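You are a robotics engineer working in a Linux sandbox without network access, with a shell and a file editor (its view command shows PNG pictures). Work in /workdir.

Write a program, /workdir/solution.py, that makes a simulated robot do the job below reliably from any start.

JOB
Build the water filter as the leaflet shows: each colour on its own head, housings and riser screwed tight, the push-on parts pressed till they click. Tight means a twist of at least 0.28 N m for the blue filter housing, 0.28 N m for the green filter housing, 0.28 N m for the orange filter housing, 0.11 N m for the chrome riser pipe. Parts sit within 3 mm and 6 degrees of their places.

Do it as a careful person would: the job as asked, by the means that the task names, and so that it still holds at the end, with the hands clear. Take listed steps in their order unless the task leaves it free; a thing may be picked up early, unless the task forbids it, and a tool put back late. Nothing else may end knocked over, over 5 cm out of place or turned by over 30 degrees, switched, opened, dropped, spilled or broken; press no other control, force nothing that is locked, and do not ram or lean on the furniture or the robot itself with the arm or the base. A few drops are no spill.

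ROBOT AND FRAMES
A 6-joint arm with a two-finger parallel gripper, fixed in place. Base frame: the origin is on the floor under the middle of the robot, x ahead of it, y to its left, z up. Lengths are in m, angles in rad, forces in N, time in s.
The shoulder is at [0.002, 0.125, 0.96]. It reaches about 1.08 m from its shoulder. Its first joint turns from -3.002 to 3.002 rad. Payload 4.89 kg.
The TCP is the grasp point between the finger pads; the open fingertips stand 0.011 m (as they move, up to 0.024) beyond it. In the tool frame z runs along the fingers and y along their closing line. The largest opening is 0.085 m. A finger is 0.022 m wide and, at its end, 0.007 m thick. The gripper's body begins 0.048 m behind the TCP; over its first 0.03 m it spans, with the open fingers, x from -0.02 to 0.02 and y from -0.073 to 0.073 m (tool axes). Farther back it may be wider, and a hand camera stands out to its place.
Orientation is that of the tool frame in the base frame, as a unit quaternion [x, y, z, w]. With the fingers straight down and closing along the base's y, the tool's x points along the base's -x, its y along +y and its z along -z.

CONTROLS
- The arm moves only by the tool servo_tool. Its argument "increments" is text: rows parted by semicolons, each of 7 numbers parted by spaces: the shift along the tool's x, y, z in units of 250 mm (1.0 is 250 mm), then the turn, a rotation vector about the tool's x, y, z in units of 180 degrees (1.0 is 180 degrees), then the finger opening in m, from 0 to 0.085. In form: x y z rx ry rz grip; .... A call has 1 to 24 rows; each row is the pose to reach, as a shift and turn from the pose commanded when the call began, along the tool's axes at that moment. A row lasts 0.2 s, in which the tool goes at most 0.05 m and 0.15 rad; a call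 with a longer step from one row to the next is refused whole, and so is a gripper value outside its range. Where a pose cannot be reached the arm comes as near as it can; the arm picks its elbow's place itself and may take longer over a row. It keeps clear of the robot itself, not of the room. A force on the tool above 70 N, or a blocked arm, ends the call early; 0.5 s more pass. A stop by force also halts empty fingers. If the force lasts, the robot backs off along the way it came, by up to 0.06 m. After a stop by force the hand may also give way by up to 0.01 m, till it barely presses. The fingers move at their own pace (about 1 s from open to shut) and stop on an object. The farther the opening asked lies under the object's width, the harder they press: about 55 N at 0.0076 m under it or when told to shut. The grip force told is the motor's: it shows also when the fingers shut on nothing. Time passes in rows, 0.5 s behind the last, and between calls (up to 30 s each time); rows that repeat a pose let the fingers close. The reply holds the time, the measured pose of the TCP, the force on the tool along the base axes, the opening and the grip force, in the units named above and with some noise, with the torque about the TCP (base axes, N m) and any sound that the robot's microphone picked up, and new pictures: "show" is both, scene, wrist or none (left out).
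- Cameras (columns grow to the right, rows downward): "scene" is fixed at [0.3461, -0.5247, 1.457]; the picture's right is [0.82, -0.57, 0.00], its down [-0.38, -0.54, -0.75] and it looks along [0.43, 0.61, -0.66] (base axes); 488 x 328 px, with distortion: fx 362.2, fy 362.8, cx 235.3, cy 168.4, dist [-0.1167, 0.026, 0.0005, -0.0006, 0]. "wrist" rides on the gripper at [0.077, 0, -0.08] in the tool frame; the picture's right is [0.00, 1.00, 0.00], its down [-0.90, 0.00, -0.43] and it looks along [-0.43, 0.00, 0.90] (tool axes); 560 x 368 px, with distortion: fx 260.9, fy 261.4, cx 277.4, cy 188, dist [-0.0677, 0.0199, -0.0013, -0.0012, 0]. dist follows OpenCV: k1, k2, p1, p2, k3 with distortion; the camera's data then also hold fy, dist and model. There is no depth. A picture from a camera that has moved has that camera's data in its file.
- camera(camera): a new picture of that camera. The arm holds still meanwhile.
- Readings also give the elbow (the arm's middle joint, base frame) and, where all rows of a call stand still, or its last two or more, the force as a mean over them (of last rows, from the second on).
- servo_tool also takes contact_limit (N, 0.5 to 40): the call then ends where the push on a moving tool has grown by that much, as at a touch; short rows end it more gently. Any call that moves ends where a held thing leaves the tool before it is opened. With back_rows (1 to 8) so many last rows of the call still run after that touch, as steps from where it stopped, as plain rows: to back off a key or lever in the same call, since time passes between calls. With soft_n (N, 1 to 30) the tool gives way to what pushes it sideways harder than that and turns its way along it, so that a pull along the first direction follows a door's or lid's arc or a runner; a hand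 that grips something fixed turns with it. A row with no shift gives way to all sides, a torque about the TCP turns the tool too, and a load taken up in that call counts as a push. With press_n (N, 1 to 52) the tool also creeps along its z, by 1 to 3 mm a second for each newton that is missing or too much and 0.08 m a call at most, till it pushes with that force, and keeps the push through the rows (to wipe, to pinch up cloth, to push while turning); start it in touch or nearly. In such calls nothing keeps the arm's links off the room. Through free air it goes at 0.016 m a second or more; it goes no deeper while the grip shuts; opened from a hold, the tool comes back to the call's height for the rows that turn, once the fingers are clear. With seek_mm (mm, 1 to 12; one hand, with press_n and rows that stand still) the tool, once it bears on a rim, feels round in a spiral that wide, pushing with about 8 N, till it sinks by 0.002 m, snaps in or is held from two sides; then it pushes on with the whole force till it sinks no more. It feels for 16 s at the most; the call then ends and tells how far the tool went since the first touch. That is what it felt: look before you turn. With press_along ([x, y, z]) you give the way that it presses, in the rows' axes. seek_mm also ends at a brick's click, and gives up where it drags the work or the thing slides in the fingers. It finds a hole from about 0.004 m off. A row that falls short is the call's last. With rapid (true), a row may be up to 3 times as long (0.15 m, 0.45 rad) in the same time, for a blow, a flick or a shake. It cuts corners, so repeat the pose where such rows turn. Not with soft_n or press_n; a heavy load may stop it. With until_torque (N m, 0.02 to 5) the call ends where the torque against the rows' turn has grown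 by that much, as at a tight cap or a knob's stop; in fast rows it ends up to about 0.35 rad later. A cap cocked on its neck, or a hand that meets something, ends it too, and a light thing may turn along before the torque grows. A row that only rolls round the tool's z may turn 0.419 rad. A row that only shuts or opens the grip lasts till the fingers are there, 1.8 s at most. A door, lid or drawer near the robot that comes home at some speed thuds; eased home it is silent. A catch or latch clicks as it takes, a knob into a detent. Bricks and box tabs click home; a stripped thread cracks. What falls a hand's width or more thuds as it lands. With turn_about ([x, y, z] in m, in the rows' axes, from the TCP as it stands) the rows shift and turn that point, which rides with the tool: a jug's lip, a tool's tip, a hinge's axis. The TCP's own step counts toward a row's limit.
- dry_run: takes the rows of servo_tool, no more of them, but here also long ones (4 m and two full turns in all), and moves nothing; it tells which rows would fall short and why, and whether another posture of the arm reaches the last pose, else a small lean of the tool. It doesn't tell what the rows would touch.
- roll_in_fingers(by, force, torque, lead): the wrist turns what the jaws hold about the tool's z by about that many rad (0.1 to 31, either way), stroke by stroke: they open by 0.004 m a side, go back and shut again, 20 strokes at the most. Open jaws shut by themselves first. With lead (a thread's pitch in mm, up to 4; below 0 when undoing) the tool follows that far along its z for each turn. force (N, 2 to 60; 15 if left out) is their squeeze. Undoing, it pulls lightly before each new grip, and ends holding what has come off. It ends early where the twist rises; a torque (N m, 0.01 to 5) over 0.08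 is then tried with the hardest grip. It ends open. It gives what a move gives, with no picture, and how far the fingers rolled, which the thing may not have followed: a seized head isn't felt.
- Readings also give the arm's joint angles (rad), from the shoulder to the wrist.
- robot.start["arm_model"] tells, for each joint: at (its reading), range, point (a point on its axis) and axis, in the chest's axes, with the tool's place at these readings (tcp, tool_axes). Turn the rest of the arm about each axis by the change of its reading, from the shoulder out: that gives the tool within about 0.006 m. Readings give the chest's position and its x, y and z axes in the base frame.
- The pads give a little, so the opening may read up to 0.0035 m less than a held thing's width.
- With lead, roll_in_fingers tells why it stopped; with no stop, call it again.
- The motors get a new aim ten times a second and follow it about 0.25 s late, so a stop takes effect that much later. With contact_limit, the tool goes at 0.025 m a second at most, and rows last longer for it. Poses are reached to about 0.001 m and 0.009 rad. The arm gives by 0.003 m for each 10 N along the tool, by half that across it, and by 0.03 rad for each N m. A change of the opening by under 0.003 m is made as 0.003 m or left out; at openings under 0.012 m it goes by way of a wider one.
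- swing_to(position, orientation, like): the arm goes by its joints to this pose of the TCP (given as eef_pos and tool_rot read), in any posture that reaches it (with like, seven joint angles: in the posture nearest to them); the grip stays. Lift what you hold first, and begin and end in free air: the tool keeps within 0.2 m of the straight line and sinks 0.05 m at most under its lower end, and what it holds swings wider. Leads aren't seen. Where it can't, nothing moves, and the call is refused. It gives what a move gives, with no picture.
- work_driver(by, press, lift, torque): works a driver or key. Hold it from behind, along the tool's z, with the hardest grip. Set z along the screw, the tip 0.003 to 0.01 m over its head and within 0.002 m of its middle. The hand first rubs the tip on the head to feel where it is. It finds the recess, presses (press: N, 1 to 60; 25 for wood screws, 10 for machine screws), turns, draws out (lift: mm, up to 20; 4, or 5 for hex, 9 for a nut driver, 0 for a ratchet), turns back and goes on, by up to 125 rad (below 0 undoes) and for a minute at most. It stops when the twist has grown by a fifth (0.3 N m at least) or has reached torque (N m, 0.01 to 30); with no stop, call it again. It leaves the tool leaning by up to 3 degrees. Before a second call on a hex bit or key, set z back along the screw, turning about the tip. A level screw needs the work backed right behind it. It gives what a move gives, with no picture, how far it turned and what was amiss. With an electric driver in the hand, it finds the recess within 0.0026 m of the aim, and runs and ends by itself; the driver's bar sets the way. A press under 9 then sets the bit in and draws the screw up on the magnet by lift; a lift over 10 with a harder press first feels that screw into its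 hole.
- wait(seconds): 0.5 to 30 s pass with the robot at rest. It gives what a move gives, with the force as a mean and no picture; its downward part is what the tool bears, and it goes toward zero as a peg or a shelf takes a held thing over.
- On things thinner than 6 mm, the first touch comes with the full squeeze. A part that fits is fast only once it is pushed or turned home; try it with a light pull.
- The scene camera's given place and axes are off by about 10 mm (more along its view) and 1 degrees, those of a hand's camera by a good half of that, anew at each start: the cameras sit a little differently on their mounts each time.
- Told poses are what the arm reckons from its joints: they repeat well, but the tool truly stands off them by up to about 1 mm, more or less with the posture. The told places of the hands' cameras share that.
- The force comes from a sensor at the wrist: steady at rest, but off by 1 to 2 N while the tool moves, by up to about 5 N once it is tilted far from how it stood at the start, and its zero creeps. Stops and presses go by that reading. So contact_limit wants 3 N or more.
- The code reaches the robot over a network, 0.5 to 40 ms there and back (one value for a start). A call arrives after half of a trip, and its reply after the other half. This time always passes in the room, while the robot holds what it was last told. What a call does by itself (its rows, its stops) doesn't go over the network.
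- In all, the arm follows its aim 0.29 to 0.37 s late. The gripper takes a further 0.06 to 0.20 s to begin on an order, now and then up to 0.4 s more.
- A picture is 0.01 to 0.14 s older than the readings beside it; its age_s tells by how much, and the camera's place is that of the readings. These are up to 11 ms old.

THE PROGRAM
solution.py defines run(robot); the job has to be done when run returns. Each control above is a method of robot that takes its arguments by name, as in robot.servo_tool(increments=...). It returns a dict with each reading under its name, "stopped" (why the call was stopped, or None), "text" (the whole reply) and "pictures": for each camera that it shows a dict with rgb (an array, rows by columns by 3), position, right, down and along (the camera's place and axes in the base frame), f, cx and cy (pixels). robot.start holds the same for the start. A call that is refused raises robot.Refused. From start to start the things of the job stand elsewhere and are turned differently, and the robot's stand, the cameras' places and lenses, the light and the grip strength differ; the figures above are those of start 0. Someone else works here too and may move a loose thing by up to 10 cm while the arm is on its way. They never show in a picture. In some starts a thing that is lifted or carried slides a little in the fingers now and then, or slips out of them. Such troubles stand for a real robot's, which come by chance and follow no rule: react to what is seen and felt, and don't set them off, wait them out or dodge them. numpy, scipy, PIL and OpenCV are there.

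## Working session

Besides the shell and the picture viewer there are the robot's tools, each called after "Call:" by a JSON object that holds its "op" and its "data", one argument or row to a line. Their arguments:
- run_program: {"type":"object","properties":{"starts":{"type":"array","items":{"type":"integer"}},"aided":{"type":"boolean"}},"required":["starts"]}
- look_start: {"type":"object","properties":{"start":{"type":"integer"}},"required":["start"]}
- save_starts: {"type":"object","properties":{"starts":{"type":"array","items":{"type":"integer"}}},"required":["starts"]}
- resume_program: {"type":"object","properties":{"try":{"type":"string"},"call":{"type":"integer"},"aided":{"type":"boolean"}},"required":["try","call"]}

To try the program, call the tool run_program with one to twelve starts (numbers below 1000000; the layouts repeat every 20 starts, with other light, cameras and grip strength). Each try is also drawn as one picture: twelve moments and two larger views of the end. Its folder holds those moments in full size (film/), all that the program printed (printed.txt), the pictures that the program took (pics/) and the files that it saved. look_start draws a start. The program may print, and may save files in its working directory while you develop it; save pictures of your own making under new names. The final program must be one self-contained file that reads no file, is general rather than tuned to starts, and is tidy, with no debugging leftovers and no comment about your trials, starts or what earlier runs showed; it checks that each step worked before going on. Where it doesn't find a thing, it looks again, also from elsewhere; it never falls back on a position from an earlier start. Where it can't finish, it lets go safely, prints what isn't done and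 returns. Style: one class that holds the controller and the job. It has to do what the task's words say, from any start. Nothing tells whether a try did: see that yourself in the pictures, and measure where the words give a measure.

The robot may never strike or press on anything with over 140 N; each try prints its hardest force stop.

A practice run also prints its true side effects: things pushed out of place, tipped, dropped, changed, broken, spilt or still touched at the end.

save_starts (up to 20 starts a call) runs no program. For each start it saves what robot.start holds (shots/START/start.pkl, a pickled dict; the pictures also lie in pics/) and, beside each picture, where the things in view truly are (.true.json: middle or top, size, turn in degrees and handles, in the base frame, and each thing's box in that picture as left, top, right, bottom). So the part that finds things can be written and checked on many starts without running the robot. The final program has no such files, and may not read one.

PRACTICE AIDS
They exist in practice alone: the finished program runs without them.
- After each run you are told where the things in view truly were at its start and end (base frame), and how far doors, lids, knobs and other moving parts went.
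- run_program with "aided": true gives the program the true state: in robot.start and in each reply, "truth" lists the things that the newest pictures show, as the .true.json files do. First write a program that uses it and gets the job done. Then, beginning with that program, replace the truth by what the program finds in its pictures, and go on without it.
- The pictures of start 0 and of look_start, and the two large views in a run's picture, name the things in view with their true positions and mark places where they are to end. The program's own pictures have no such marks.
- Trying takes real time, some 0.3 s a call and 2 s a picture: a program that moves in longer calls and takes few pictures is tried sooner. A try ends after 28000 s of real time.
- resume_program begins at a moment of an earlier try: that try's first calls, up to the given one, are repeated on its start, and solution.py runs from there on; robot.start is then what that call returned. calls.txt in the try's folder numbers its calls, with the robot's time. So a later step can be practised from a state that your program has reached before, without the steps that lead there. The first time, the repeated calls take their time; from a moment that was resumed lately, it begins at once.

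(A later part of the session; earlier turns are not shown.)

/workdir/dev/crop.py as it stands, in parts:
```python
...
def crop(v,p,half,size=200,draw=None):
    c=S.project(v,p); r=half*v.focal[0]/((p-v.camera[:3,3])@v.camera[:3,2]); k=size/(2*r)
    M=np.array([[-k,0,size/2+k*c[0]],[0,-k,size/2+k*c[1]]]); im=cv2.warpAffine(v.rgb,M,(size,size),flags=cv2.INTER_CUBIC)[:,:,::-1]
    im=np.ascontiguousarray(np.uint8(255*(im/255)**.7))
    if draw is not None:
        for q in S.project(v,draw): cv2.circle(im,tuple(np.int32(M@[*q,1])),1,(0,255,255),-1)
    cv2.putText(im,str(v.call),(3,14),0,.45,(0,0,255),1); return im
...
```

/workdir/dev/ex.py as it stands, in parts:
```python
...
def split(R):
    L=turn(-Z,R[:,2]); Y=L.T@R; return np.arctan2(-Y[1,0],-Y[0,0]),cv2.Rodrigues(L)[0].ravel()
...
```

Call:
{"op": "run_program", "data": {
  "starts": [112,113,114,115,116,117,118,119,121,130,126,127],
  "aided": false
}}

```text
start 112: the program ran to its end; ended at 2563 s after 1528 calls; force stops 0; side effects: none; picture: runs/032_start112/film.png
truly, at the start (base frame, m): water filter base middle [0.823, 0.146, 0.759], turned -104.0 degrees; black sealing ring middle [0.684, -0.084, 0.75], turned -91.0 degrees; black sealing ring middle [0.683, -0.16, 0.75], turned -91.0 degrees; black sealing ring middle [0.682, -0.236, 0.75], turned -91.0 degrees; sediment cartridge middle [0.656, 0.27, 0.747], turned -164.0 degrees; blue filter housing middle [0.77, 0.477, 0.793], turned -100.0 degrees; red vent cap middle [0.671, 0.021, 0.737], turned 16.0 degrees; carbon cartridge middle [0.681, 0.57, 0.775], turned -100.0 degrees; green filter housing middle [0.756, 0.399, 0.793], turned -100.0 degrees; red vent cap middle [0.745, -0.119, 0.744], turned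 177.0 degrees; mineral cartridge middle [0.668, 0.496, 0.775], turned -100.0 degrees; orange filter housing middle [0.784, 0.555, 0.793], turned -100.0 degrees; red vent cap middle [0.809, -0.199, 0.744], turned -60.0 degrees; chrome riser pipe middle [0.844, -0.092, 0.801], turned -91.0 degrees; chrome swivel spout middle [0.856, -0.153, 0.745], turned -65.0 degrees; grey inlet elbow middle [0.751, -0.178, 0.745], turned 84.0 degrees
truly, at the end (base frame, m): water filter base middle [0.822, 0.146, 0.759], turned -104.0 degrees; black sealing ring middle [0.839, 0.151, 0.764], turned -15.0 degrees; black sealing ring middle [0.859, 0.231, 0.764], turned 160.0 degrees; black sealing ring middle [0.819, 0.071, 0.764], turned -19.0 degrees; sediment cartridge middle [0.859, 0.231, 0.816], turned -122.0 degrees; blue filter housing middle [0.859, 0.231, 0.822], turned -122.0 degrees; red vent cap middle [0.819, 0.07, 0.879], turned 3.0 degrees; carbon cartridge middle [0.839, 0.151, 0.816], turned -113.0 degrees; green filter housing middle [0.839, 0.151, 0.822], turned -120.0 degrees; red vent cap middle [0.839, 0.151, 0.879], turned 164.0 degrees; mineral cartridge middle [0.819, 0.07, 0.816], turned -113.0 degrees; orange filter housing middle [0.819, 0.07, 0.822], turned -90.0 degrees; red vent cap middle [0.859, 0.231, 0.879], turned -45.0 degrees; chrome riser pipe middle [0.786, 0.019, 0.827], turned -94.0 degrees; chrome swivel spout middle [0.763, 0.025, 0.916], turned -105.0 degrees; grey inlet elbow middle [0.813, 0.285, 0.777], turned -104.0 degrees
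red cap: it is no longer where it was; trying again
the filter is built

start 113: the program ran to its end; ended at 2499 s after 1436 calls; force stops 0; side effects: none; picture: runs/032_start113/film.png
truly, at the start (base frame, m): water filter base middle [0.714, 0.135, 0.759], turned -94.0 degrees; black sealing ring middle [0.568, -0.083, 0.75], turned -91.0 degrees; black sealing ring middle [0.568, -0.159, 0.75], turned -91.0 degrees; black sealing ring middle [0.567, -0.235, 0.75], turned -91.0 degrees; sediment cartridge middle [0.573, 0.41, 0.775], turned -97.0 degrees; blue filter housing middle [0.685, 0.473, 0.793], turned -97.0 degrees; red vent cap middle [0.571, 0.015, 0.737], turned -29.0 degrees; carbon cartridge middle [0.591, 0.561, 0.775], turned -97.0 degrees; green filter housing middle [0.675, 0.394, 0.793], turned -97.0 degrees; red vent cap middle [0.638, -0.113, 0.744], turned -91.0 degrees; mineral cartridge middle [0.582, 0.486, 0.775], turned -97.0 degrees; orange filter housing middle [0.695, 0.551, 0.793], turned -97.0 degrees; red vent cap middle [0.639, -0.184, 0.744], turned -91.0 degrees; chrome riser pipe middle [0.728, -0.091, 0.801], turned -91.0 degrees; chrome swivel spout middle [0.704, -0.161, 0.772], turned -91.0 degrees; grey inlet elbow middle [0.711, -0.218, 0.745], turned -26.0 degrees
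truly, at the end (base frame, m): water filter base middle [0.712, 0.136, 0.759], turned -94.0 degrees; black sealing ring middle [0.723, 0.061, 0.764], turned 177.0 degrees; black sealing ring middle [0.734, 0.226, 0.764], turned -4.0 degrees; black sealing ring middle [0.729, 0.144, 0.764], turned -5.0 degrees; sediment cartridge middle [0.734, 0.227, 0.816], turned -101.0 degrees; blue filter housing middle [0.734, 0.227, 0.822], turned -110.0 degrees; red vent cap middle [0.723, 0.061, 0.879], turned -32.0 degrees; carbon cartridge middle [0.729, 0.144, 0.816], turned -101.0 degrees; green filter housing middle [0.729, 0.144, 0.822], turned -111.0 degrees; red vent cap middle [0.729, 0.144, 0.879], turned -94.0 degrees; mineral cartridge middle [0.723, 0.061, 0.816], turned -101.0 degrees; orange filter housing middle [0.723, 0.061, 0.822], turned -111.0 degrees; red vent cap middle [0.734, 0.227, 0.879], turned -94.0 degrees; chrome riser pipe middle [0.7, 0.005, 0.827], turned -86.0 degrees; chrome swivel spout middle [0.676, 0.006, 0.916], turned -94.0 degrees; grey inlet elbow middle [0.679, 0.272, 0.777], turned -96.0 degrees
the filter is built

start 114: the program ran to its end; ended at 2486 s after 1428 calls; force stops 0; side effects: none; picture: runs/032_start114/film.png
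truly, at the start (base frame, m): water filter base middle [0.693, 0.19, 0.759], turned -90.0 degrees; black sealing ring middle [0.585, -0.038, 0.75], turned -89.0 degrees; black sealing ring middle [0.586, -0.114, 0.75], turned -89.0 degrees; black sealing ring middle [0.587, -0.19, 0.75], turned -89.0 degrees; sediment cartridge middle [0.571, 0.325, 0.747], turned 119.0 degrees; blue filter housing middle [0.702, 0.516, 0.793], turned -90.0 degrees; red vent cap middle [0.566, 0.041, 0.737], turned -51.0 degrees; carbon cartridge middle [0.598, 0.592, 0.775], turned -90.0 degrees; green filter housing middle [0.702, 0.437, 0.793], turned -90.0 degrees; red vent cap middle [0.657, -0.085, 0.744], turned -89.0 degrees; mineral cartridge middle [0.598, 0.516, 0.775], turned -90.0 degrees; orange filter housing middle [0.702, 0.595, 0.793], turned -90.0 degrees; red vent cap middle [0.658, -0.137, 0.744], turned -89.0 degrees; chrome riser pipe middle [0.745, -0.042, 0.801], turned -89.0 degrees; chrome swivel spout middle [0.722, -0.112, 0.772], turned -89.0 degrees; grey inlet elbow middle [0.754, -0.167, 0.745], turned 144.0 degrees
truly, at the end (base frame, m): water filter base middle [0.69, 0.19, 0.759], turned -91.0 degrees; black sealing ring middle [0.705, 0.116, 0.764], turned -175.0 degrees; black sealing ring middle [0.707, 0.282, 0.764], turned 179.0 degrees; black sealing ring middle [0.706, 0.198, 0.764], turned -177.0 degrees; sediment cartridge middle [0.707, 0.282, 0.816], turned 172.0 degrees; blue filter housing middle [0.707, 0.281, 0.822], turned -100.0 degrees; red vent cap middle [0.705, 0.116, 0.879], turned -52.0 degrees; carbon cartridge middle [0.706, 0.198, 0.816], turned -90.0 degrees; green filter housing middle [0.706, 0.198, 0.822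], turned -99.0 degrees; red vent cap middle [0.706, 0.198, 0.879], turned -89.0 degrees; mineral cartridge middle [0.705, 0.116, 0.816], turned -91.0 degrees; orange filter housing middle [0.705, 0.116, 0.822], turned -100.0 degrees; red vent cap middle [0.707, 0.281, 0.879], turned -90.0 degrees; chrome riser pipe middle [0.685, 0.058, 0.827], turned -79.0 degrees; chrome swivel spout middle [0.661, 0.059, 0.916], turned -93.0 degrees; grey inlet elbow middle [0.65, 0.323, 0.777], turned -88.0 degrees
the filter is built

start 115: the program ran to its end; ended at 2563 s after 1478 calls; force stops 0; side effects: none; picture: runs/032_start115/film.png
truly, at the start (base frame, m): water filter base middle [0.812, 0.041, 0.759], turned -88.0 degrees; black sealing ring middle [0.663, -0.193, 0.75], turned -88.0 degrees; black sealing ring middle [0.665, -0.269, 0.75], turned -88.0 degrees; black sealing ring middle [0.668, -0.345, 0.75], turned -88.0 degrees; sediment cartridge middle [0.705, 0.291, 0.754], turned -26.0 degrees; blue filter housing middle [0.798, 0.372, 0.793], turned -93.0 degrees; red vent cap middle [0.674, -0.069, 0.737], turned 139.0 degrees; carbon cartridge middle [0.698, 0.454, 0.775], turned -93.0 degrees; green filter housing middle [0.66, 0.155, 0.757], turned -124.0 degrees; red vent cap middle [0.841, -0.303, 0.744], turned -40.0 degrees; mineral cartridge middle [0.694, 0.378, 0.775], turned -93.0 degrees; orange filter housing middle [0.802, 0.451, 0.793], turned -93.0 degrees; red vent cap middle [0.732, -0.254, 0.744], turned 49.0 degrees; chrome riser pipe middle [0.823, -0.195, 0.801], turned -88.0 degrees; chrome swivel spout middle [0.794, -0.252, 0.745], turned -99.0 degrees; grey inlet elbow middle [0.82, -0.34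, 0.751], turned -88.0 degrees
truly, at the end (base frame, m): water filter base middle [0.81, 0.041, 0.759], turned -87.0 degrees; black sealing ring middle [0.829, -0.032, 0.764], turned -1.0 degrees; black sealing ring middle [0.821, 0.133, 0.764], turned 1.0 degrees; black sealing ring middle [0.825, 0.051, 0.764], turned -3.0 degrees; sediment cartridge middle [0.821, 0.134, 0.817], turned -155.0 degrees; blue filter housing middle [0.821, 0.134, 0.822], turned -100.0 degrees; red vent cap middle [0.829, -0.032, 0.879], turned 142.0 degrees; carbon cartridge middle [0.825, 0.051, 0.816], turned -90.0 degrees; green filter housing middle [0.825, 0.051, 0.822], turned 151.0 degrees; red vent cap middle [0.821, 0.134, 0.879], turned -37.0 degrees; mineral cartridge middle [0.829, -0.032, 0.816], turned -90.0 degrees; orange filter housing middle [0.829, -0.032, 0.822], turned -99.0 degrees; red vent cap middle [0.825, 0.051, 0.879], turned 53.0 degrees; chrome riser pipe middle [0.811, -0.091, 0.827], turned -80.0 degrees; chrome swivel spout middle [0.788, -0.092, 0.916], turned -88.0 degrees; grey inlet elbow middle [0.762, 0.172, 0.777], turned -88.0 degrees
black knob: it is no longer where it was; trying again
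the filter is built

start 116: the program ran to its end; ended at 2531 s after 1461 calls; force stops 1, the hardest at 70 N; side effects: none; picture: runs/032_start116/film.png
truly, at the start (base frame, m): water filter base middle [0.768, 0.101, 0.759], turned -101.0 degrees; black sealing ring middle [0.63, -0.134, 0.75], turned -90.0 degrees; black sealing ring middle [0.63, -0.21, 0.75], turned -90.0 degrees; black sealing ring middle [0.63, -0.286, 0.75], turned -90.0 degrees; sediment cartridge middle [0.606, 0.213, 0.747], turned 142.0 degrees; blue filter housing middle [0.74, 0.424, 0.793], turned -88.0 degrees; red vent cap middle [0.642, -0.012, 0.737], turned -160.0 degrees; carbon cartridge middle [0.633, 0.495, 0.775], turned -88.0 degrees; green filter housing middle [0.744, 0.345, 0.793], turned -88.0 degrees; red vent cap middle [0.729, -0.164, 0.744], turned 14.0 degrees; mineral cartridge middle [0.636, 0.419, 0.775], turned -88.0 degrees; orange filter housing middle [0.737, 0.503, 0.793], turned -88.0 degrees; red vent cap middle [0.703, -0.249, 0.744], turned -27.0 degrees; chrome riser pipe middle [0.79, -0.14, 0.801], turned -90.0 degrees; chrome swivel spout middle [0.791, -0.223, 0.745], turned 156.0 degrees; grey inlet elbow middle [0.776, -0.3, 0.745], turned 113.0 degrees
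truly, at the end (base frame, m): water filter base middle [0.766, 0.101, 0.759], turned -102.0 degrees; black sealing ring middle [0.784, 0.107, 0.764], turned 169.0 degrees; black sealing ring middle [0.8, 0.188, 0.764], turned 170.0 degrees; black sealing ring middle [0.767, 0.026, 0.764], turned 173.0 degrees; sediment cartridge middle [0.801, 0.188, 0.816], turned 155.0 degrees; blue filter housing middle [0.801, 0.188, 0.822], turned -107.0 degrees; red vent cap middle [0.767, 0.026, 0.879], turned -172.0 degrees; carbon cartridge middle [0.784, 0.107, 0.816], turned -100.0 degrees; green filter housing middle [0.784, 0.107, 0.822], turned -107.0 degrees; red vent cap middle [0.784, 0.107, 0.879], turned 4.0 degrees; mineral cartridge middle [0.767, 0.026, 0.816], turned -98.0 degrees; orange filter housing middle [0.767, 0.026, 0.822], turned -105.0 degrees; red vent cap middle [0.801, 0.188, 0.879], turned -35.0 degrees; chrome riser pipe middle [0.736, -0.027, 0.827], turned -94.0 degrees; chrome swivel spout middle [0.713, -0.022, 0.916], turned -103.0 degrees; grey inlet elbow middle [0.752, 0.24, 0.777], turned -100.0 degrees
the filter is built

start 117: the program ran to its end; ended at 2372 s after 1360 calls; force stops 0; side effects: none; picture: runs/032_start117/film.png
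truly, at the start (base frame, m): water filter base middle [0.766, 0.163, 0.759], turned -91.0 degrees; black sealing ring middle [0.63, -0.084, 0.75], turned -90.0 degrees; black sealing ring middle [0.63, -0.16, 0.75], turned -90.0 degrees; black sealing ring middle [0.63, -0.236, 0.75], turned -90.0 degrees; sediment cartridge middle [0.656, 0.393, 0.754], turned 3.0 degrees; blue filter housing middle [0.752, 0.46, 0.793], turned -91.0 degrees; red vent cap middle [0.7, -0.027, 0.737], turned -72.0 degrees; carbon cartridge middle [0.649, 0.536, 0.775], turned -91.0 degrees; green filter housing middle [0.751, 0.381, 0.793], turned -91.0 degrees; red vent cap middle [0.714, -0.116, 0.744], turned -163.0 degrees; mineral cartridge middle [0.648, 0.46, 0.775], turned -91.0 degrees; orange filter housing middle [0.753, 0.539, 0.793], turned -91.0 degrees; red vent cap middle [0.81, -0.235, 0.744], turned 81.0 degrees; chrome riser pipe middle [0.79, -0.09, 0.801], turned -90.0 degrees; chrome swivel spout middle [0.766, -0.16, 0.772], turned -90.0 degrees; grey inlet elbow middle [0.769, -0.214, 0.745], turned -150.0 degrees
truly, at the end (base frame, m): water filter base middle [0.765, 0.163, 0.759], turned -91.0 degrees; black sealing ring middle [0.78, 0.089, 0.764], turned -3.0 degrees; black sealing ring middle [0.784, 0.255, 0.764], turned 179.0 degrees; black sealing ring middle [0.782, 0.172, 0.764], turned -179.0 degrees; sediment cartridge middle [0.783, 0.255, 0.816], turned 15.0 degrees; blue filter housing middle [0.783, 0.255, 0.822], turned -101.0 degrees; red vent cap middle [0.78, 0.089, 0.879], turned -165.0 degrees; carbon cartridge middle [0.782, 0.172, 0.816], turned -91.0 degrees; green filter housing middle [0.782, 0.172, 0.822], turned -99.0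 degrees; red vent cap middle [0.782, 0.172, 0.879], turned -158.0 degrees; mineral cartridge middle [0.78, 0.089, 0.816], turned -92.0 degrees; orange filter housing middle [0.78, 0.089, 0.822], turned -100.0 degrees; red vent cap middle [0.783, 0.255, 0.879], turned 73.0 degrees; chrome riser pipe middle [0.758, 0.031, 0.827], turned -82.0 degrees; chrome swivel spout middle [0.735, 0.032, 0.916], turned -91.0 degrees; grey inlet elbow middle [0.727, 0.297, 0.777], turned -90.0 degrees
red cap: it is no longer where it was; trying again
the filter is built

start 118: the program ran to its end; ended at 2315 s after 1341 calls; force stops 0; side effects: none; picture: runs/032_start118/film.png
truly, at the start (base frame, m): water filter base middle [0.745, 0.096, 0.759], turned -102.0 degrees; black sealing ring middle [0.679, -0.129, 0.75], turned -90.0 degrees; black sealing ring middle [0.679, -0.205, 0.75], turned -90.0 degrees; black sealing ring middle [0.678, -0.281, 0.75], turned -90.0 degrees; sediment cartridge middle [0.678, 0.311, 0.775], turned 0.0 degrees; blue filter housing middle [0.812, 0.41, 0.793], turned -90.0 degrees; red vent cap middle [0.8, -0.114, 0.744], turned -122.0 degrees; carbon cartridge middle [0.708, 0.486, 0.775], turned -90.0 degrees; green filter housing middle [0.832, 0.322, 0.793], turned 115.0 degrees; red vent cap middle [0.751, -0.178, 0.744], turned -90.0 degrees; mineral cartridge middle [0.708, 0.41, 0.775], turned -90.0 degrees; orange filter housing middle [0.812, 0.489, 0.793], turned -90.0 degrees; red vent cap middle [0.811, -0.258, 0.744], turned -86.0 degrees; chrome riser pipe middle [0.839, -0.136, 0.801], turned -90.0 degrees; chrome swivel spout middle [0.815, -0.206, 0.772], turned -90.0 degrees; grey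 inlet elbow middle [0.851, -0.257, 0.745], turned 6.0 degrees
truly, at the end (base frame, m): water filter base middle [0.744, 0.097, 0.759], turned -102.0 degrees; black sealing ring middle [0.762, 0.103, 0.764], turned 169.0 degrees; black sealing ring middle [0.779, 0.184, 0.764], turned 168.0 degrees; black sealing ring middle [0.744, 0.022, 0.764], turned 166.0 degrees; sediment cartridge middle [0.779, 0.183, 0.816], turned -12.0 degrees; blue filter housing middle [0.779, 0.183, 0.822], turned -116.0 degrees; red vent cap middle [0.744, 0.021, 0.879], turned 151.0 degrees; carbon cartridge middle [0.762, 0.102, 0.816], turned -102.0 degrees; green filter housing middle [0.762, 0.102, 0.822], turned 95.0 degrees; red vent cap middle [0.779, 0.183, 0.879], turned -102.0 degrees; mineral cartridge middle [0.744, 0.021, 0.816], turned -102.0 degrees; orange filter housing middle [0.744, 0.021, 0.822], turned -108.0 degrees; red vent cap middle [0.762, 0.102, 0.879], turned -142.0 degrees; chrome riser pipe middle [0.712, -0.031, 0.827], turned -91.0 degrees; chrome swivel spout middle [0.689, -0.026, 0.916], turned -103.0 degrees; grey inlet elbow middle [0.732, 0.236, 0.777], turned -103.0 degrees
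the filter is built

start 119: the program ran to its end; ended at 2351 s after 1352 calls; force stops 0; side effects: none; picture: runs/032_start119/film.png
truly, at the start (base frame, m): water filter base middle [0.7, 0.052, 0.759], turned -82.0 degrees; black sealing ring middle [0.58, -0.184, 0.75], turned -90.0 degrees; black sealing ring middle [0.58, -0.26, 0.75], turned -90.0 degrees; black sealing ring middle [0.58, -0.336, 0.75], turned -90.0 degrees; sediment cartridge middle [0.555, 0.208, 0.747], turned -164.0 degrees; blue filter housing middle [0.711, 0.387, 0.793], turned -92.0 degrees; red vent cap middle [0.652, -0.18, 0.744], turned -90.0 degrees; carbon cartridge middle [0.609, 0.466, 0.775], turned -92.0 degrees; green filter housing middle [0.708, 0.308, 0.793], turned -92.0 degrees; red vent cap middle [0.658, -0.216, 0.744], turned 151.0 degrees; mineral cartridge middle [0.607, 0.39, 0.775], turned -92.0 degrees; orange filter housing middle [0.713, 0.466, 0.793], turned -92.0 degrees; red vent cap middle [0.682, -0.286, 0.744], turned -168.0 degrees; chrome riser pipe middle [0.74, -0.19, 0.801], turned -90.0 degrees; chrome swivel spout middle [0.755, -0.277, 0.749], turned -109.0 degrees; grey inlet elbow middle [0.761, -0.36, 0.745], turned 175.0 degrees
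truly, at the end (base frame, m): water filter base middle [0.698, 0.052, 0.759], turned -82.0 degrees; black sealing ring middle [0.724, -0.019, 0.764], turned -174.0 degrees; black sealing ring middle [0.713, 0.063, 0.764], turned -162.0 degrees; black sealing ring middle [0.701, 0.145, 0.764], turned -172.0 degrees; sediment cartridge middle [0.702, 0.146, 0.816], turned -70.0 degrees; blue filter housing middle [0.702, 0.146, 0.822], turned -94.0 degrees; red vent cap middle [0.724, -0.019, 0.879], turned -83.0 degrees; carbon cartridge middle [0.713, 0.063, 0.816], turned -84.0 degrees; green filter housing middle [0.713, 0.063, 0.822], turned -94.0 degrees; red vent cap middle [0.702, 0.146, 0.879], turned -156.0 degrees; mineral cartridge middle [0.724, -0.019, 0.816], turned -84.0 degrees; orange filter housing middle [0.724, -0.019, 0.822], turned -91.0 degrees; red vent cap middle [0.713, 0.063, 0.879], turned -158.0 degrees; chrome riser pipe middle [0.712, -0.079, 0.827], turned -78.0 degrees; chrome swivel spout middle [0.688, -0.082, 0.916], turned -83.0 degrees; grey inlet elbow middle [0.639, 0.179, 0.777], turned -85.0 degrees
the filter is built

start 121: the program ran to its end; ended at 2551 s after 1477 calls; force stops 0; side effects: none; picture: runs/032_start121/film.png
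truly, at the start (base frame, m): water filter base middle [0.68, 0.15, 0.759], turned -90.0 degrees; black sealing ring middle [0.575, -0.083, 0.75], turned -89.0 degrees; black sealing ring middle [0.576, -0.159, 0.75], turned -89.0 degrees; black sealing ring middle [0.577, -0.235, 0.75], turned -89.0 degrees; sediment cartridge middle [0.576, 0.272, 0.747], turned -121.0 degrees; blue filter housing middle [0.692, 0.489, 0.793], turned -81.0 degrees; red vent cap middle [0.569, 0.028, 0.737], turned -151.0 degrees; carbon cartridge middle [0.577, 0.548, 0.775], turned -81.0 degrees; green filter housing middle [0.704, 0.411, 0.793], turned -81.0 degrees; red vent cap middle [0.648, -0.13, 0.744], turned -89.0 degrees; mineral cartridge middle [0.589, 0.473, 0.775], turned -81.0 degrees; orange filter housing middle [0.679, 0.567, 0.793], turned -81.0 degrees; red vent cap middle [0.649, -0.182, 0.744], turned -89.0 degrees; chrome riser pipe middle [0.735, -0.087, 0.801], turned -89.0 degrees; chrome swivel spout middle [0.679, -0.107, 0.745], turned 126.0 degrees; grey inlet elbow middle [0.768, -0.235, 0.745], turned -44.0 degrees
truly, at the end (base frame, m): water filter base middle [0.678, 0.15, 0.759], turned -89.0 degrees; black sealing ring middle [0.694, 0.159, 0.764], turned -177.0 degrees; black sealing ring middle [0.694, 0.243, 0.764], turned -1.0 degrees; black sealing ring middle [0.695, 0.076, 0.764], turned -179.0 degrees; sediment cartridge middle [0.693, 0.242, 0.816], turned 174.0 degrees; blue filter housing middle [0.693, 0.242, 0.822], turned -88.0 degrees; red vent cap middle [0.695, 0.076, 0.879], turned -152.0 degrees; carbon cartridge middle [0.694, 0.159, 0.816], turned -80.0 degrees; green filter housing middle [0.694, 0.159, 0.822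], turned -87.0 degrees; red vent cap middle [0.694, 0.159, 0.879], turned -59.0 degrees; mineral cartridge middle [0.695, 0.076, 0.816], turned -80.0 degrees; orange filter housing middle [0.695, 0.076, 0.822], turned -88.0 degrees; red vent cap middle [0.693, 0.242, 0.879], turned -88.0 degrees; chrome riser pipe middle [0.675, 0.018, 0.827], turned -80.0 degrees; chrome swivel spout middle [0.652, 0.017, 0.916], turned -88.0 degrees; grey inlet elbow middle [0.635, 0.283, 0.777], turned -91.0 degrees
the filter is built

start 130: the program ran to its end; ended at 2411 s after 1453 calls; force stops 0; side effects: none; picture: runs/032_start130/film.png
truly, at the start (base frame, m): water filter base middle [0.765, 0.094, 0.759], turned -78.0 degrees; black sealing ring middle [0.63, -0.134, 0.75], turned -90.0 degrees; black sealing ring middle [0.63, -0.21, 0.75], turned -90.0 degrees; black sealing ring middle [0.63, -0.286, 0.75], turned -90.0 degrees; sediment cartridge middle [0.623, 0.347, 0.754], turned 107.0 degrees; blue filter housing middle [0.74, 0.451, 0.793], turned -75.0 degrees; red vent cap middle [0.629, -0.017, 0.737], turned -94.0 degrees; carbon cartridge middle [0.62, 0.498, 0.775], turned -75.0 degrees; green filter housing middle [0.761, 0.375, 0.793], turned -75.0 degrees; red vent cap middle [0.682, -0.217, 0.744], turned 172.0 degrees; mineral cartridge middle [0.64, 0.424, 0.775], turned -75.0 degrees; orange filter housing middle [0.719, 0.528, 0.793], turned -75.0 degrees; red vent cap middle [0.715, -0.246, 0.744], turned 6.0 degrees; chrome riser pipe middle [0.79, -0.14, 0.801], turned -90.0 degrees; chrome swivel spout middle [0.82, -0.197, 0.749], turned 28.0 degrees; grey inlet elbow middle [0.782, -0.285, 0.751], turned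 -90.0 degrees
truly, at the end (base frame, m): water filter base middle [0.763, 0.093, 0.759], turned -77.0 degrees; black sealing ring middle [0.795, 0.025, 0.764], turned -162.0 degrees; black sealing ring middle [0.776, 0.105, 0.764], turned -164.0 degrees; black sealing ring middle [0.757, 0.186, 0.764], turned -167.0 degrees; sediment cartridge middle [0.757, 0.186, 0.816], turned -95.0 degrees; blue filter housing middle [0.757, 0.186, 0.822], turned -74.0 degrees; red vent cap middle [0.795, 0.025, 0.879], turned -82.0 degrees; carbon cartridge middle [0.776, 0.105, 0.816], turned -62.0 degrees; green filter housing middle [0.776, 0.105, 0.822], turned -77.0 degrees; red vent cap middle [0.757, 0.186, 0.879], turned 180.0 degrees; mineral cartridge middle [0.795, 0.025, 0.816], turned -62.0 degrees; orange filter housing middle [0.795, 0.025, 0.822], turned -77.0 degrees; red vent cap middle [0.776, 0.105, 0.879], turned 19.0 degrees; chrome riser pipe middle [0.789, -0.036, 0.827], turned -84.0 degrees; chrome swivel spout middle [0.766, -0.042, 0.916], turned -77.0 degrees; grey inlet elbow middle [0.692, 0.213, 0.777], turned -77.0 degrees
black knob: it is no longer where it was; trying again
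the filter is built

start 126: the program ran to its end; ended at 2474 s after 1486 calls; force stops 0; side effects: none; picture: runs/032_start126/film.png
truly, at the start (base frame, m): water filter base middle [0.706, 0.21, 0.759], turned -96.0 degrees; black sealing ring middle [0.58, -0.034, 0.75], turned -90.0 degrees; black sealing ring middle [0.58, -0.11, 0.75], turned -90.0 degrees; black sealing ring middle [0.58, -0.186, 0.75], turned -90.0 degrees; sediment cartridge middle [0.611, 0.465, 0.754], turned 159.0 degrees; blue filter housing middle [0.697, 0.545, 0.793], turned -96.0 degrees; red vent cap middle [0.658, -0.047, 0.744], turned 83.0 degrees; carbon cartridge middle [0.602, 0.632, 0.775], turned -96.0 degrees; green filter housing middle [0.689, 0.467, 0.793], turned -96.0 degrees; red vent cap middle [0.77, -0.115, 0.744], turned -166.0 degrees; mineral cartridge middle [0.594, 0.556, 0.775], turned -96.0 degrees; orange filter housing middle [0.706, 0.624, 0.793], turned -96.0 degrees; red vent cap middle [0.673, -0.148, 0.744], turned -70.0 degrees; chrome riser pipe middle [0.74, -0.04, 0.801], turned -90.0 degrees; chrome swivel spout middle [0.719, -0.154, 0.745], turned 91.0 degrees; grey inlet elbow middle [0.762, -0.188, 0.745], turned 81.0 degrees
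truly, at the end (base frame, m): water filter base middle [0.704, 0.21, 0.759], turned -95.0 degrees; black sealing ring middle [0.714, 0.135, 0.764], turned 178.0 degrees; black sealing ring middle [0.729, 0.3, 0.764], turned 177.0 degrees; black sealing ring middle [0.722, 0.217, 0.764], turned 175.0 degrees; sediment cartridge middle [0.729, 0.3, 0.816], turned 172.0 degrees; blue filter housing middle [0.729, 0.3, 0.822], turned -110.0 degrees; red vent cap middle [0.729, 0.3, 0.879], turned 77.0 degrees; carbon cartridge middle [0.721, 0.217, 0.816], turned -101.0 degrees; green filter housing middle [0.721, 0.217, 0.822], turned -110.0 degrees; red vent cap middle [0.721, 0.217, 0.879], turned -176.0 degrees; mineral cartridge middle [0.714, 0.135, 0.816], turned -101.0 degrees; orange filter housing middle [0.714, 0.135, 0.822], turned -111.0 degrees; red vent cap middle [0.714, 0.135, 0.879], turned -71.0 degrees; chrome riser pipe middle [0.688, 0.079, 0.827], turned -87.0 degrees; chrome swivel spout middle [0.665, 0.08, 0.916], turned -94.0 degrees; grey inlet elbow middle [0.675, 0.346, 0.777], turned -96.0 degrees
red cap: it is no longer where it was; trying again
the filter is built

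start 127: the program ran to its end; ended at 2608 s after 1500 calls; force stops 1, the hardest at 74 N; side effects: none; picture: runs/032_start127/film.png
truly, at the start (base frame, m): water filter base middle [0.662, 0.257, 0.759], turned -94.0 degrees; black sealing ring middle [0.53, 0.016, 0.75], turned -90.0 degrees; black sealing ring middle [0.53, -0.06, 0.75], turned -90.0 degrees; black sealing ring middle [0.53, -0.136, 0.75], turned -90.0 degrees; sediment cartridge middle [0.524, 0.39, 0.747], turned 145.0 degrees; blue filter housing middle [0.656, 0.581, 0.793], turned -90.0 degrees; red vent cap middle [0.536, 0.121, 0.737], turned 26.0 degrees; carbon cartridge middle [0.553, 0.657, 0.775], turned -90.0 degrees; green filter housing middle [0.532, 0.509, 0.793], turned 3.0 degrees; red vent cap middle [0.638, -0.021, 0.744], turned 162.0 degrees; mineral cartridge middle [0.552, 0.581, 0.775], turned -90.0 degrees; orange filter housing middle [0.657, 0.66, 0.793], turned -90.0 degrees; red vent cap middle [0.602, -0.084, 0.744], turned -90.0 degrees; chrome riser pipe middle [0.69, 0.01, 0.801], turned -90.0 degrees; chrome swivel spout middle [0.666, -0.06, 0.772], turned -90.0 degrees; grey inlet elbow middle [0.663, -0.153, 0.745], turned 17.0 degrees
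truly, at the end (base frame, m): water filter base middle [0.66, 0.256, 0.759], turned -94.0 degrees; black sealing ring middle [0.671, 0.181, 0.764], turned -6.0 degrees; black sealing ring middle [0.683, 0.347, 0.764], turned -10.0 degrees; black sealing ring middle [0.677, 0.263, 0.764], turned -5.0 degrees; sediment cartridge middle [0.683, 0.347, 0.816], turned 178.0 degrees; blue filter housing middle [0.683, 0.347, 0.822], turned -104.0 degrees; red vent cap middle [0.671, 0.181, 0.879], turned 19.0 degrees; carbon cartridge middle [0.677, 0.264, 0.816], turned -95.0 degrees; green filter housing middle [0.677, 0.264, 0.822], turned -10.0 degrees; red vent cap middle [0.677, 0.264, 0.879], turned -143.0 degrees; mineral cartridge middle [0.671, 0.181, 0.817], turned -124.0 degrees; orange filter housing middle [0.671, 0.181, 0.822], turned -104.0 degrees; red vent cap middle [0.683, 0.347, 0.879], turned -94.0 degrees; chrome riser pipe middle [0.647, 0.125, 0.827], turned -83.0 degrees; chrome swivel spout middle [0.623, 0.125, 0.916], turned -91.0 degrees; grey inlet elbow middle [0.628, 0.392, 0.777], turned -93.0 degrees
the filter is built
```

```bash
cd /workdir; cmp solution.py old/final_032.py && echo same; ls runs | grep 032; ls runs/032_start127 | head -20; ls runs/032_start127/film; head -c 1500 runs/032_start127/calls.txt; echo; cat runs/032_start127/printed.txt | head
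```

```text
same
032_start112
032_start113
032_start114
032_start115
032_start116
032_start117
032_start118
032_start119
032_start121
032_start126
032_start127
032_start130
calls.txt
film
film.png
pics
printed.txt
solution.py
00_0s.png
01_51s.png
02_102s.png
03_249s.png
04_384s.png
05_593s.png
06_822s.png
07_1011s.png
08_1249s.png
09_1709s.png
10_2208s.png
11_2608s.png
1 1.3 s servo_tool
2 4.5 s servo_tool
3 4.5 s camera
4 7.0 s servo_tool
5 7.0 s camera
6 10.0 s servo_tool
7 10.0 s camera
8 13.0 s servo_tool
9 13.0 s camera
10 16.6 s servo_tool
11 16.6 s camera
12 22.2 s servo_tool
13 23.1 s servo_tool
14 23.1 s camera
15 25.6 s servo_tool
16 25.7 s camera
17 28.1 s servo_tool
18 28.1 s camera
19 31.4 s servo_tool
20 31.4 s camera
21 34.4 s servo_tool
22 34.4 s camera
23 35.9 s servo_tool
24 39.8 s servo_tool
25 39.9 s camera
26 43.5 s servo_tool
27 43.5 s camera
28 46.0 s servo_tool
29 46.0 s camera
30 48.6 s servo_tool
31 48.6 s camera
32 51.1 s servo_tool
33 51.1 s camera
34 53.7 s servo_tool
35 53.7 s camera
36 56.2 s servo_tool
37 56.3 s camera
38 58.8 s servo_tool
39 58.8 s camera
40 61.4 s servo_tool
41 61.4 s camera
42 63.9 s servo_tool
43 63.9 s camera
44 66.5 s servo_tool
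45 66.5 s camera
46 69.0 s servo_tool
47 69.1 s camera
48 71.6 s servo_tool
49 71.6 s camera
50 80.5 s servo_tool
51 80.5 s camera
52 83.8 s servo_tool
53 83.8 s camera
54 87.2 s servo_tool
55 87.2 s camera
56 90.5 s servo_tool
57 90.6 s camera
58 95.3 s servo_tool
59 95.3 s camera
60 98.7 s servo_tool
61 98.7 s camera
62 102.1 s servo_tool
63 102.1 s camera
64 105.5 s servo_tool
65 105.5 s camera
66 129.0 s servo_tool
67 129.0 s camera
68 132.6 s servo_tool
69 132.6 s camera
70 136.1 s servo_tool
71 136.1 s camera
72 140.5 s servo_tool
73 140.5 s camera
74 142.7 s servo_tool
75 143.8 s servo_tool
76 144.9 s servo_tool
77 146.2 s servo_tool
78 147.7 s servo_tool
the filter is built
```

View /workdir/runs/032_start127/film.png

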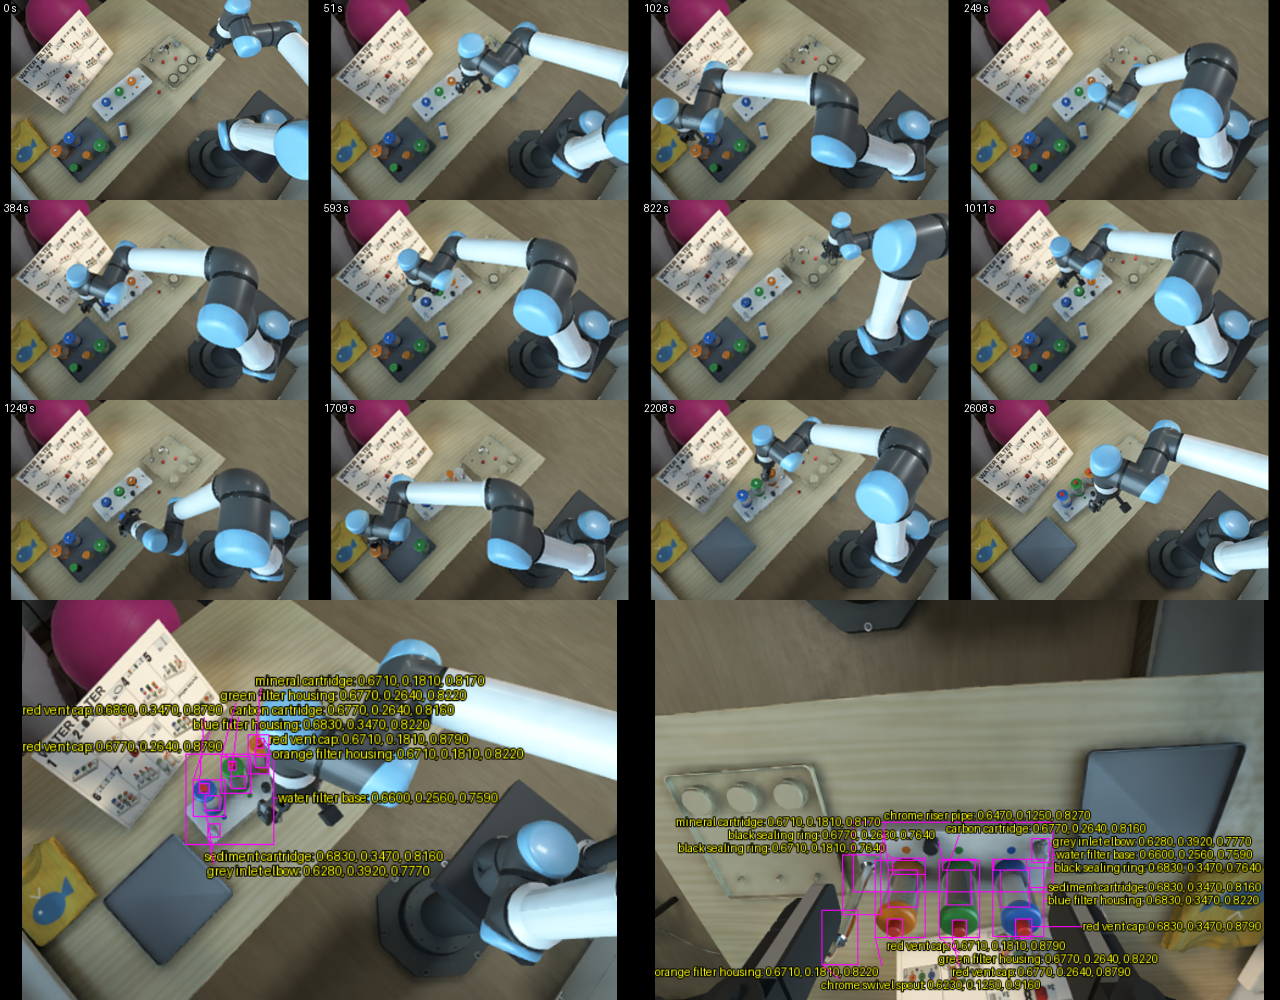

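```bash
cd /workdir; python - <<'E'
from PIL import Image, ImageDraw
import glob, os
S=[112,113,114,115,116,117,118,119,121,126,127,130]
W,H=480,360
sheet=Image.new('RGB',(W*4,H*3))
for i,s in enumerate(S):
    p=sorted(glob.glob(f'runs/032_start{s}/pics/*wrist*.png'), key=lambda f:int(os.path.basename(f).split('_')[0]))[-1]
    im=Image.open(p).convert('RGB')
    w,h=im.size
    im=im.crop((int(w*.22),int(h*.36),int(w*.78),h)).resize((W,H),Image.LANCZOS)
    ImageDraw.Draw(im).text((4,4),str(s),fill=(255,255,0))
    sheet.paste(im,((i%4)*W,(i//4)*H))
sheet.save('v/ends032.png')
E
sed -n 1540,1823p solution.py
```

```text
        if not self.check_base([view]):
            self.check_grasp(self.approach(target()))
        self.reach(self.base @ target())

    def height_over_seat(self):
        return (inv(self.base @ self.held.seat) @ self.tool @ self.in_hand)[2, 3]

    def push(self, zero, limit):
        """Presses the held part down, giving way sideways, until it clicks or the push reaches the limit.

        Returns how high it then is above its seat.
        """
        self.clicked = False
        for _ in range(32):
            force = self.bear(zero, 1.8 * MM)
            height = self.height_over_seat()
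            on_top = height > KINDS[self.held.name].entry - 1.5 * MM
            if self.clicked or height < -4 * MM or force[2] > (min(limit, 22) if on_top else limit):
                break
        self.relax(zero)
        return height

    def set_on(self, part, goal):
        """Brings the held part onto its peg or thread, feeling round if it doesn't go on at once.

        A part with an arm is only set on, since its aim has to be checked while it can still be turned.
        """
        entry = KINDS[part.name].entry
        self.approach(shifted(goal @ inv(self.in_hand), (entry + 0.04) * Z))
        if part.name == "ring":
            return self.hang_ring(goal)
        if part.name == "housing":
            self.hover(goal, entry + 8 * MM)
            entry = 12 * MM
        for aside in (np.zeros(3), np.zeros(3), *2.5 * MM * circle(4)):
            self.hover(goal, entry + 6 * MM, aside)
            zero = self.still_force()
            self.follow([shifted(self.tool, -7 * MM * Z)], contact_limit=4)
            height = self.push(zero, 30 if part.name in SOCKETED else 7 if part.name in THREADS else 4.5)
            part.fast = self.clicked
            if part.fast or -4 * MM < height < entry - (5 if part.name in SOCKETED else 2.5) * MM:
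                return self.release()
            if height < -4 * MM:
                raise RuntimeError("it is not in the fingers as it should be")
            self.follow([shifted(self.base @ goal @ inv(self.in_hand), (entry + 6 * MM) * Z)], step=5 * MM)
        raise RuntimeError("it does not go onto its seat")

    def carry(self, part, views):
        """Takes a loose part to its seat, or first lays it down where it is easier to take."""
        way = self.plan_move(part)
        if way is None:
            raise RuntimeError("there is no way to grip it")
        part.fast = False
        self.lift(self.take(part, way, views))
        if way.on_floor:
            part.moves += 1
            self.lay_down(way.goal)
        else:
            self.set_on(part, pose(part.seat[:3, 3], (inv(self.base) @ way.goal)[:3, :3]))

    def aim(self, part, views):
        """Grips a part that is loose on its peg and turns its arm to the front."""
        way = self.plan(part, part.pose, righting(self.grasps(part, part.pose)))
        if way is None:
            raise RuntimeError("there is no way to grip it")
        part.turns += 1
        self.relax(self.take(part, way, views))
        now = self.tool @ self.in_hand
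        aimed = pose(now[:3, 3], rot(-azimuth((inv(self.base) @ now)[:3, 0]) * Z) @ now[:3, :3])
        self.follow([aimed @ inv(self.in_hand)], step=MM, turn=0.03, contact_limit=12)
        part.missed = []
        self.release()

    def press_home(self, part):
        """Presses a part on its peg till it clicks, with the fingertips; on the spout they straddle its pipe."""
        gap, turns = (0.014, (0, np.pi)) if part.name == "spout" else (0.0, np.linspace(-1.5, 1.5, 7))
        top = max(self.misplacement(part)[1], 0) + KINDS[part.name].length + 5 * MM
        ways = [grasp(abs(turn), pose((top + fingertip(gap)) * Z, hanging(np.pi / 2 + turn)), gap, 0,
                      0.045 if gap else 0.02, turn) for turn in turns]
        way = self.plan(part, self.base @ part.seat, ways)
        if way is None:
            raise RuntimeError("there is no way to press on it")
        self.grip = gap
        self.approach(part.seat @ way.tool @ pose(-way.standoff * Z))
        self.reach(self.base @ part.seat @ way.tool)
        zero, start, self.clicked = self.still_force(), self.tool, False
        for _ in range(28):
            force = self.bear(zero, 1.8 * MM)
            part.fast = self.clicked or force[2] > FIRM
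            if part.fast or start[2, 3] - self.tool[2, 3] > top - KINDS[part.name].length + 5 * MM:
                break
        self.follow([start, shifted(start, way.standoff * Z)], step=0.012)
        part.pose = self.base @ part.seat

    def screw(self, part, views):
        """Grips a part that rests on its thread from straight above and screws it tight."""
        squeeze, twist, lead, bite = THREADS[part.name]
        shape = KINDS[part.name]
        width = shape.holds[0].width
        part.pose = shifted(self.base @ part.seat, (part.pose[2, 3] - (self.base @ part.seat)[2, 3]) * Z)
        ways = [grasp(abs(turn), pose((shape.length - bite + fingertip(width)) * Z, hanging(np.pi / 2 + turn)),
                      width, 10 * MM, bite + 0.025, turn) for turn in np.linspace(-1.5, 1.5, 7)]
        way = self.plan(part, part.pose, ways)
        if way is None:
            raise RuntimeError("there is no way to grip it")
        zero = self.take(part, way, views)
        self.push(zero, 4)
        self.held = None
        for _ in range(5):
            self.reply = self.robot.roll_in_fingers(by=12.0, force=squeeze, torque=twist, lead=lead)
            part.fast = "rose to the torque" in self.reply["text"]
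            if part.fast:
                break
        part.pose = self.base @ part.seat
        self.set_grip(max(way.opening, self.reply["opening"]))
        self.follow([shifted(self.tool, way.standoff * Z)], step=0.012)

    # ------------------------------------------------------------------------------ the rings
    def unseat_ring(self, ring):
        """Tips a ring off its post, so that one side of its cord stands free over the post's top."""
        ahead = self.trays.get("fittings", self.base)[:3, 1]
        centre = np.r_[middle_of("ring", ring.pose)[:2], self.table + POST_TOP - 3 * MM]
        tool = pose(centre + (fingertip(0.054) - 7 * MM) * Z, hanging(azimuth(ahead)))
        self.grip = 0.063
        self.travel(shifted(tool, 0.035 * Z))
        if self.likeness([self.snap()], "ring", "black", ring.pose) < 0.25:
            raise RuntimeError("it is no longer where it was")
        self.reach(shifted(tool, 0.015 * Z))
        self.reach(tool)
        self.set_grip(0.050)
        for back, up, pitch in ((0, 3.3 * MM, 0.157), (11 * MM, 3 * MM, 0.244)):
            goal = pose(centre - back * ahead + up * Z, rot(pitch * np.cross(ahead, Z))) @ shifted(tool, -centre)
            for _ in range(3):
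                if not self.follow([goal], step=2 * MM, turn=0.04):
                    break
        self.set_grip(0.064)
        self.follow([shifted(self.tool, 0.04 * Z)])
        ring.pose = pose(centre - 11 * MM * ahead, rot(0.43 * np.cross(ahead, Z))) @ pose(-CORD * Z)

    def hang_ring(self, goal):
        """Lets the pinched ring drop over its head from as low as the inner finger allows."""
        ring, entry = self.held, KINDS["ring"].entry
        self.hover(goal, entry + 0.012)
        tips = apply(inv(self.base @ ring.seat) @ self.tool, hand_balls(0.012)[:, :3])
        lowest = tips[norm(tips[:, :2], axis=1) < 23 * MM, 2].min()
        self.reach(shifted(self.tool, (HEAD_TOP * MM + 0.9 * MM - lowest) * Z))
        self.held = None
        self.set_grip(0.012)
        self.follow([shifted(self.tool, 0.03 * Z)], step=0.012)
        ring.pose = shifted(self.base @ ring.seat, 9 * MM * Z)

    def slide_ring(self, ring):
        """Takes a ring that hangs askew on its head by its flanks, levels it and slides it down."""
        hung, seat = inv(self.base) @ ring.pose, ring.seat[:3, 3]
        centre, normal, tip = middle_of("ring", hung), hung[:3, 2], fingertip(0.054)
        level = hanging(np.pi / 2 + (wrap(2 * azimuth(normal) - np.pi) / 2 if tilt(hung) > 0.03 else 0))

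        def holding(point, share):
            R = rot(share * swing(Z, normal)) @ level
            return pose(point - (tip - 2.8 * MM) * R[:, 2], R)

        self.grip = 0.064
        self.approach(holding(centre, 1) @ pose(-0.03 * Z))
        zero = self.still_force()
        self.reach(self.base @ holding(centre, 1))
        self.set_grip(0.046)
        # Only near the top of the head's flank can the ring be tipped level without wedging.
        free = np.r_[seat[:2], max(centre[2], 11 * MM)]
        self.follow([self.base @ holding(free, share) for share in (1, -0.25, 0)], step=2 * MM, turn=0.04)
        for _ in range(20):
            force = self.bear(zero, 1.8 * MM)
            if force[2] > (8 if self.tool[2, 3] - tip - self.base[2, 3] < 1.8 * MM else 30):
                break
        self.relax(zero)
        self.set_grip(0.064)
        self.follow([shifted(self.tool, 0.035 * Z)], step=0.012)
        ring.pose, ring.fast = self.base @ ring.seat, False

    def tamp_ring(self, ring):
        """Presses a ring that is nearly down flat with the fingertips, at its high side and then crosswise."""
        turn = wrap(2 * azimuth((inv(self.base) @ ring.pose)[:3, 2])) / 2
        heights = []
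        for yaw in np.pi / 2 + np.array([turn, turn - np.copysign(np.pi / 2, turn)]):
            self.grip = 0.0475
            flat = ring.seat @ pose(fingertip(self.grip) * Z, hanging(yaw))
            self.approach(shifted(flat, 0.035 * Z))
            ring.pose = self.base @ ring.seat
            self.reach(self.base @ shifted(flat, 0.017 * Z))
            zero = self.still_force()
            self.follow([self.base @ shifted(flat, 0.01 * Z)], contact_limit=4)
            for _ in range(14):
                force = self.bear(zero, 1.8 * MM)
                if force[2] > 15 or self.reply["finger_force"] > 10:
                    break
            heights.append(self.tool[2, 3] - (self.base @ flat)[2, 3])
            # Fingers that the ring has pried apart squeeze, and would lift the ring or the base.
            self.relax(zero)
            self.set_grip(0.064)
            self.follow([shifted(self.tool, 0.028 * Z)], step=0.012)
        ring.fast = max(heights) < 2 * CORD + 1.5 * MM

    def on_post(self, ring):
        if "fittings" not in self.trays:
            return tilt(ring.pose) < 0.2 and 0.012 < ring.pose[2, 3] - self.table < 0.025
        centre = apply(inv(self.trays["fittings"]), middle_of("ring", ring.pose))
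        top = centre[2] + RING_RADIUS * np.sin(tilt(ring.pose))
        return norm(POSTS[:, :2] - centre[:2], axis=1).min() < 0.012 and top < POST_TOP + 3.5 * MM

    # -------------------------------------------------------------------------------- the job
    def misplacement(self, part):
        """How far a part is beside and above its seat, how it is tilted, and how its arm is turned."""
        T = inv(self.base @ part.seat) @ part.pose
        return (norm(T[:2, 3]), T[2, 3], np.arccos(np.clip(T[2, 2], -1, 1)),
                abs(azimuth(T[:3, 0])) if part.name in ARMED else 0.0)

    def is_home(self, part):
        """Whether a part that was heard or felt to go home is also seen on its seat.

        A ring's height is felt better than it is seen.
        """
        beside, above, askew, turned = self.misplacement(part)
        seated = beside < 3.5 * MM and above < (4.5 if part.name == "ring" else 2.7) * MM
        return part.fast and seated and max(askew, turned) < np.radians(5.5)

    def advance(self, part, views):
        """Does whatever the part's present state calls for."""
        beside, above, askew, turned = self.misplacement(part)
        if part.name == "ring":
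            if beside < 6 * MM and above < 0.015:
                return self.tamp_ring(part) if above < 5 * MM and askew < 0.14 else self.slide_ring(part)
            if self.on_post(part):
                return self.unseat_ring(part)
        elif beside < 4 * MM and above < min(KINDS[part.name].entry, 0.012) and askew < 0.15:
            if part.name in THREADS:
                return self.screw(part, views)
            return self.aim(part, views) if turned > min(0.04 + 0.01 * part.turns, 0.08) else self.press_home(part)
        return self.carry(part, views)

    def doubt(self, part):
        """What can't be gripped three times in a row may not be the part at all: it is then looked for anew."""
        if part.pose is not None and self.misplacement(part)[0] > 0.03:
            self.doubts.append(middle_of(part.name, part.pose))
            if self.doubts_about(part, part.pose) % 3 == 0:
                part.pose = None

    def install(self, part):
        """Looks and acts in turn until the part is seen to be home."""
        for _ in range(16):
            try:
                views = self.inspect(part)
                if self.is_home(part):
                    part.done, part.pose = True, self.base @ part.seat
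                    return
                self.advance(part, views)
            except (RuntimeError, self.robot.Refused) as trouble:
                print(f"{part.colour} {part.name}: {trouble}; trying again")
                self.let_go()
                self.doubt(part)
        raise RuntimeError(f"the {part.colour} {part.name} could not be fitted")

    def withdraw(self):
        """Takes the empty hand clear of the filter."""
        self.let_go()
        self.grip = 0.085
        try:
            self.travel(self.base @ pose([0, -0.2, 0.3], hanging(np.pi / 2)))
        except RuntimeError:
            self.follow([shifted(self.tool, 0.15 * Z)], contact_limit=10)

    def build(self):
        try:
            self.find_base()
            for part in self.parts:
                self.install(part)
        except (RuntimeError, LookupError, self.robot.Refused) as trouble:
            print(f"stopping: {trouble}")
        if self.base is not None:
            self.withdraw()
        undone = [f"{p.colour} {p.name}" for p in self.parts if not p.done]
        print("not done: " + ", ".join(undone) if undone else "the filter is built")


def run(robot):
    FilterBuilder(robot).build()
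```

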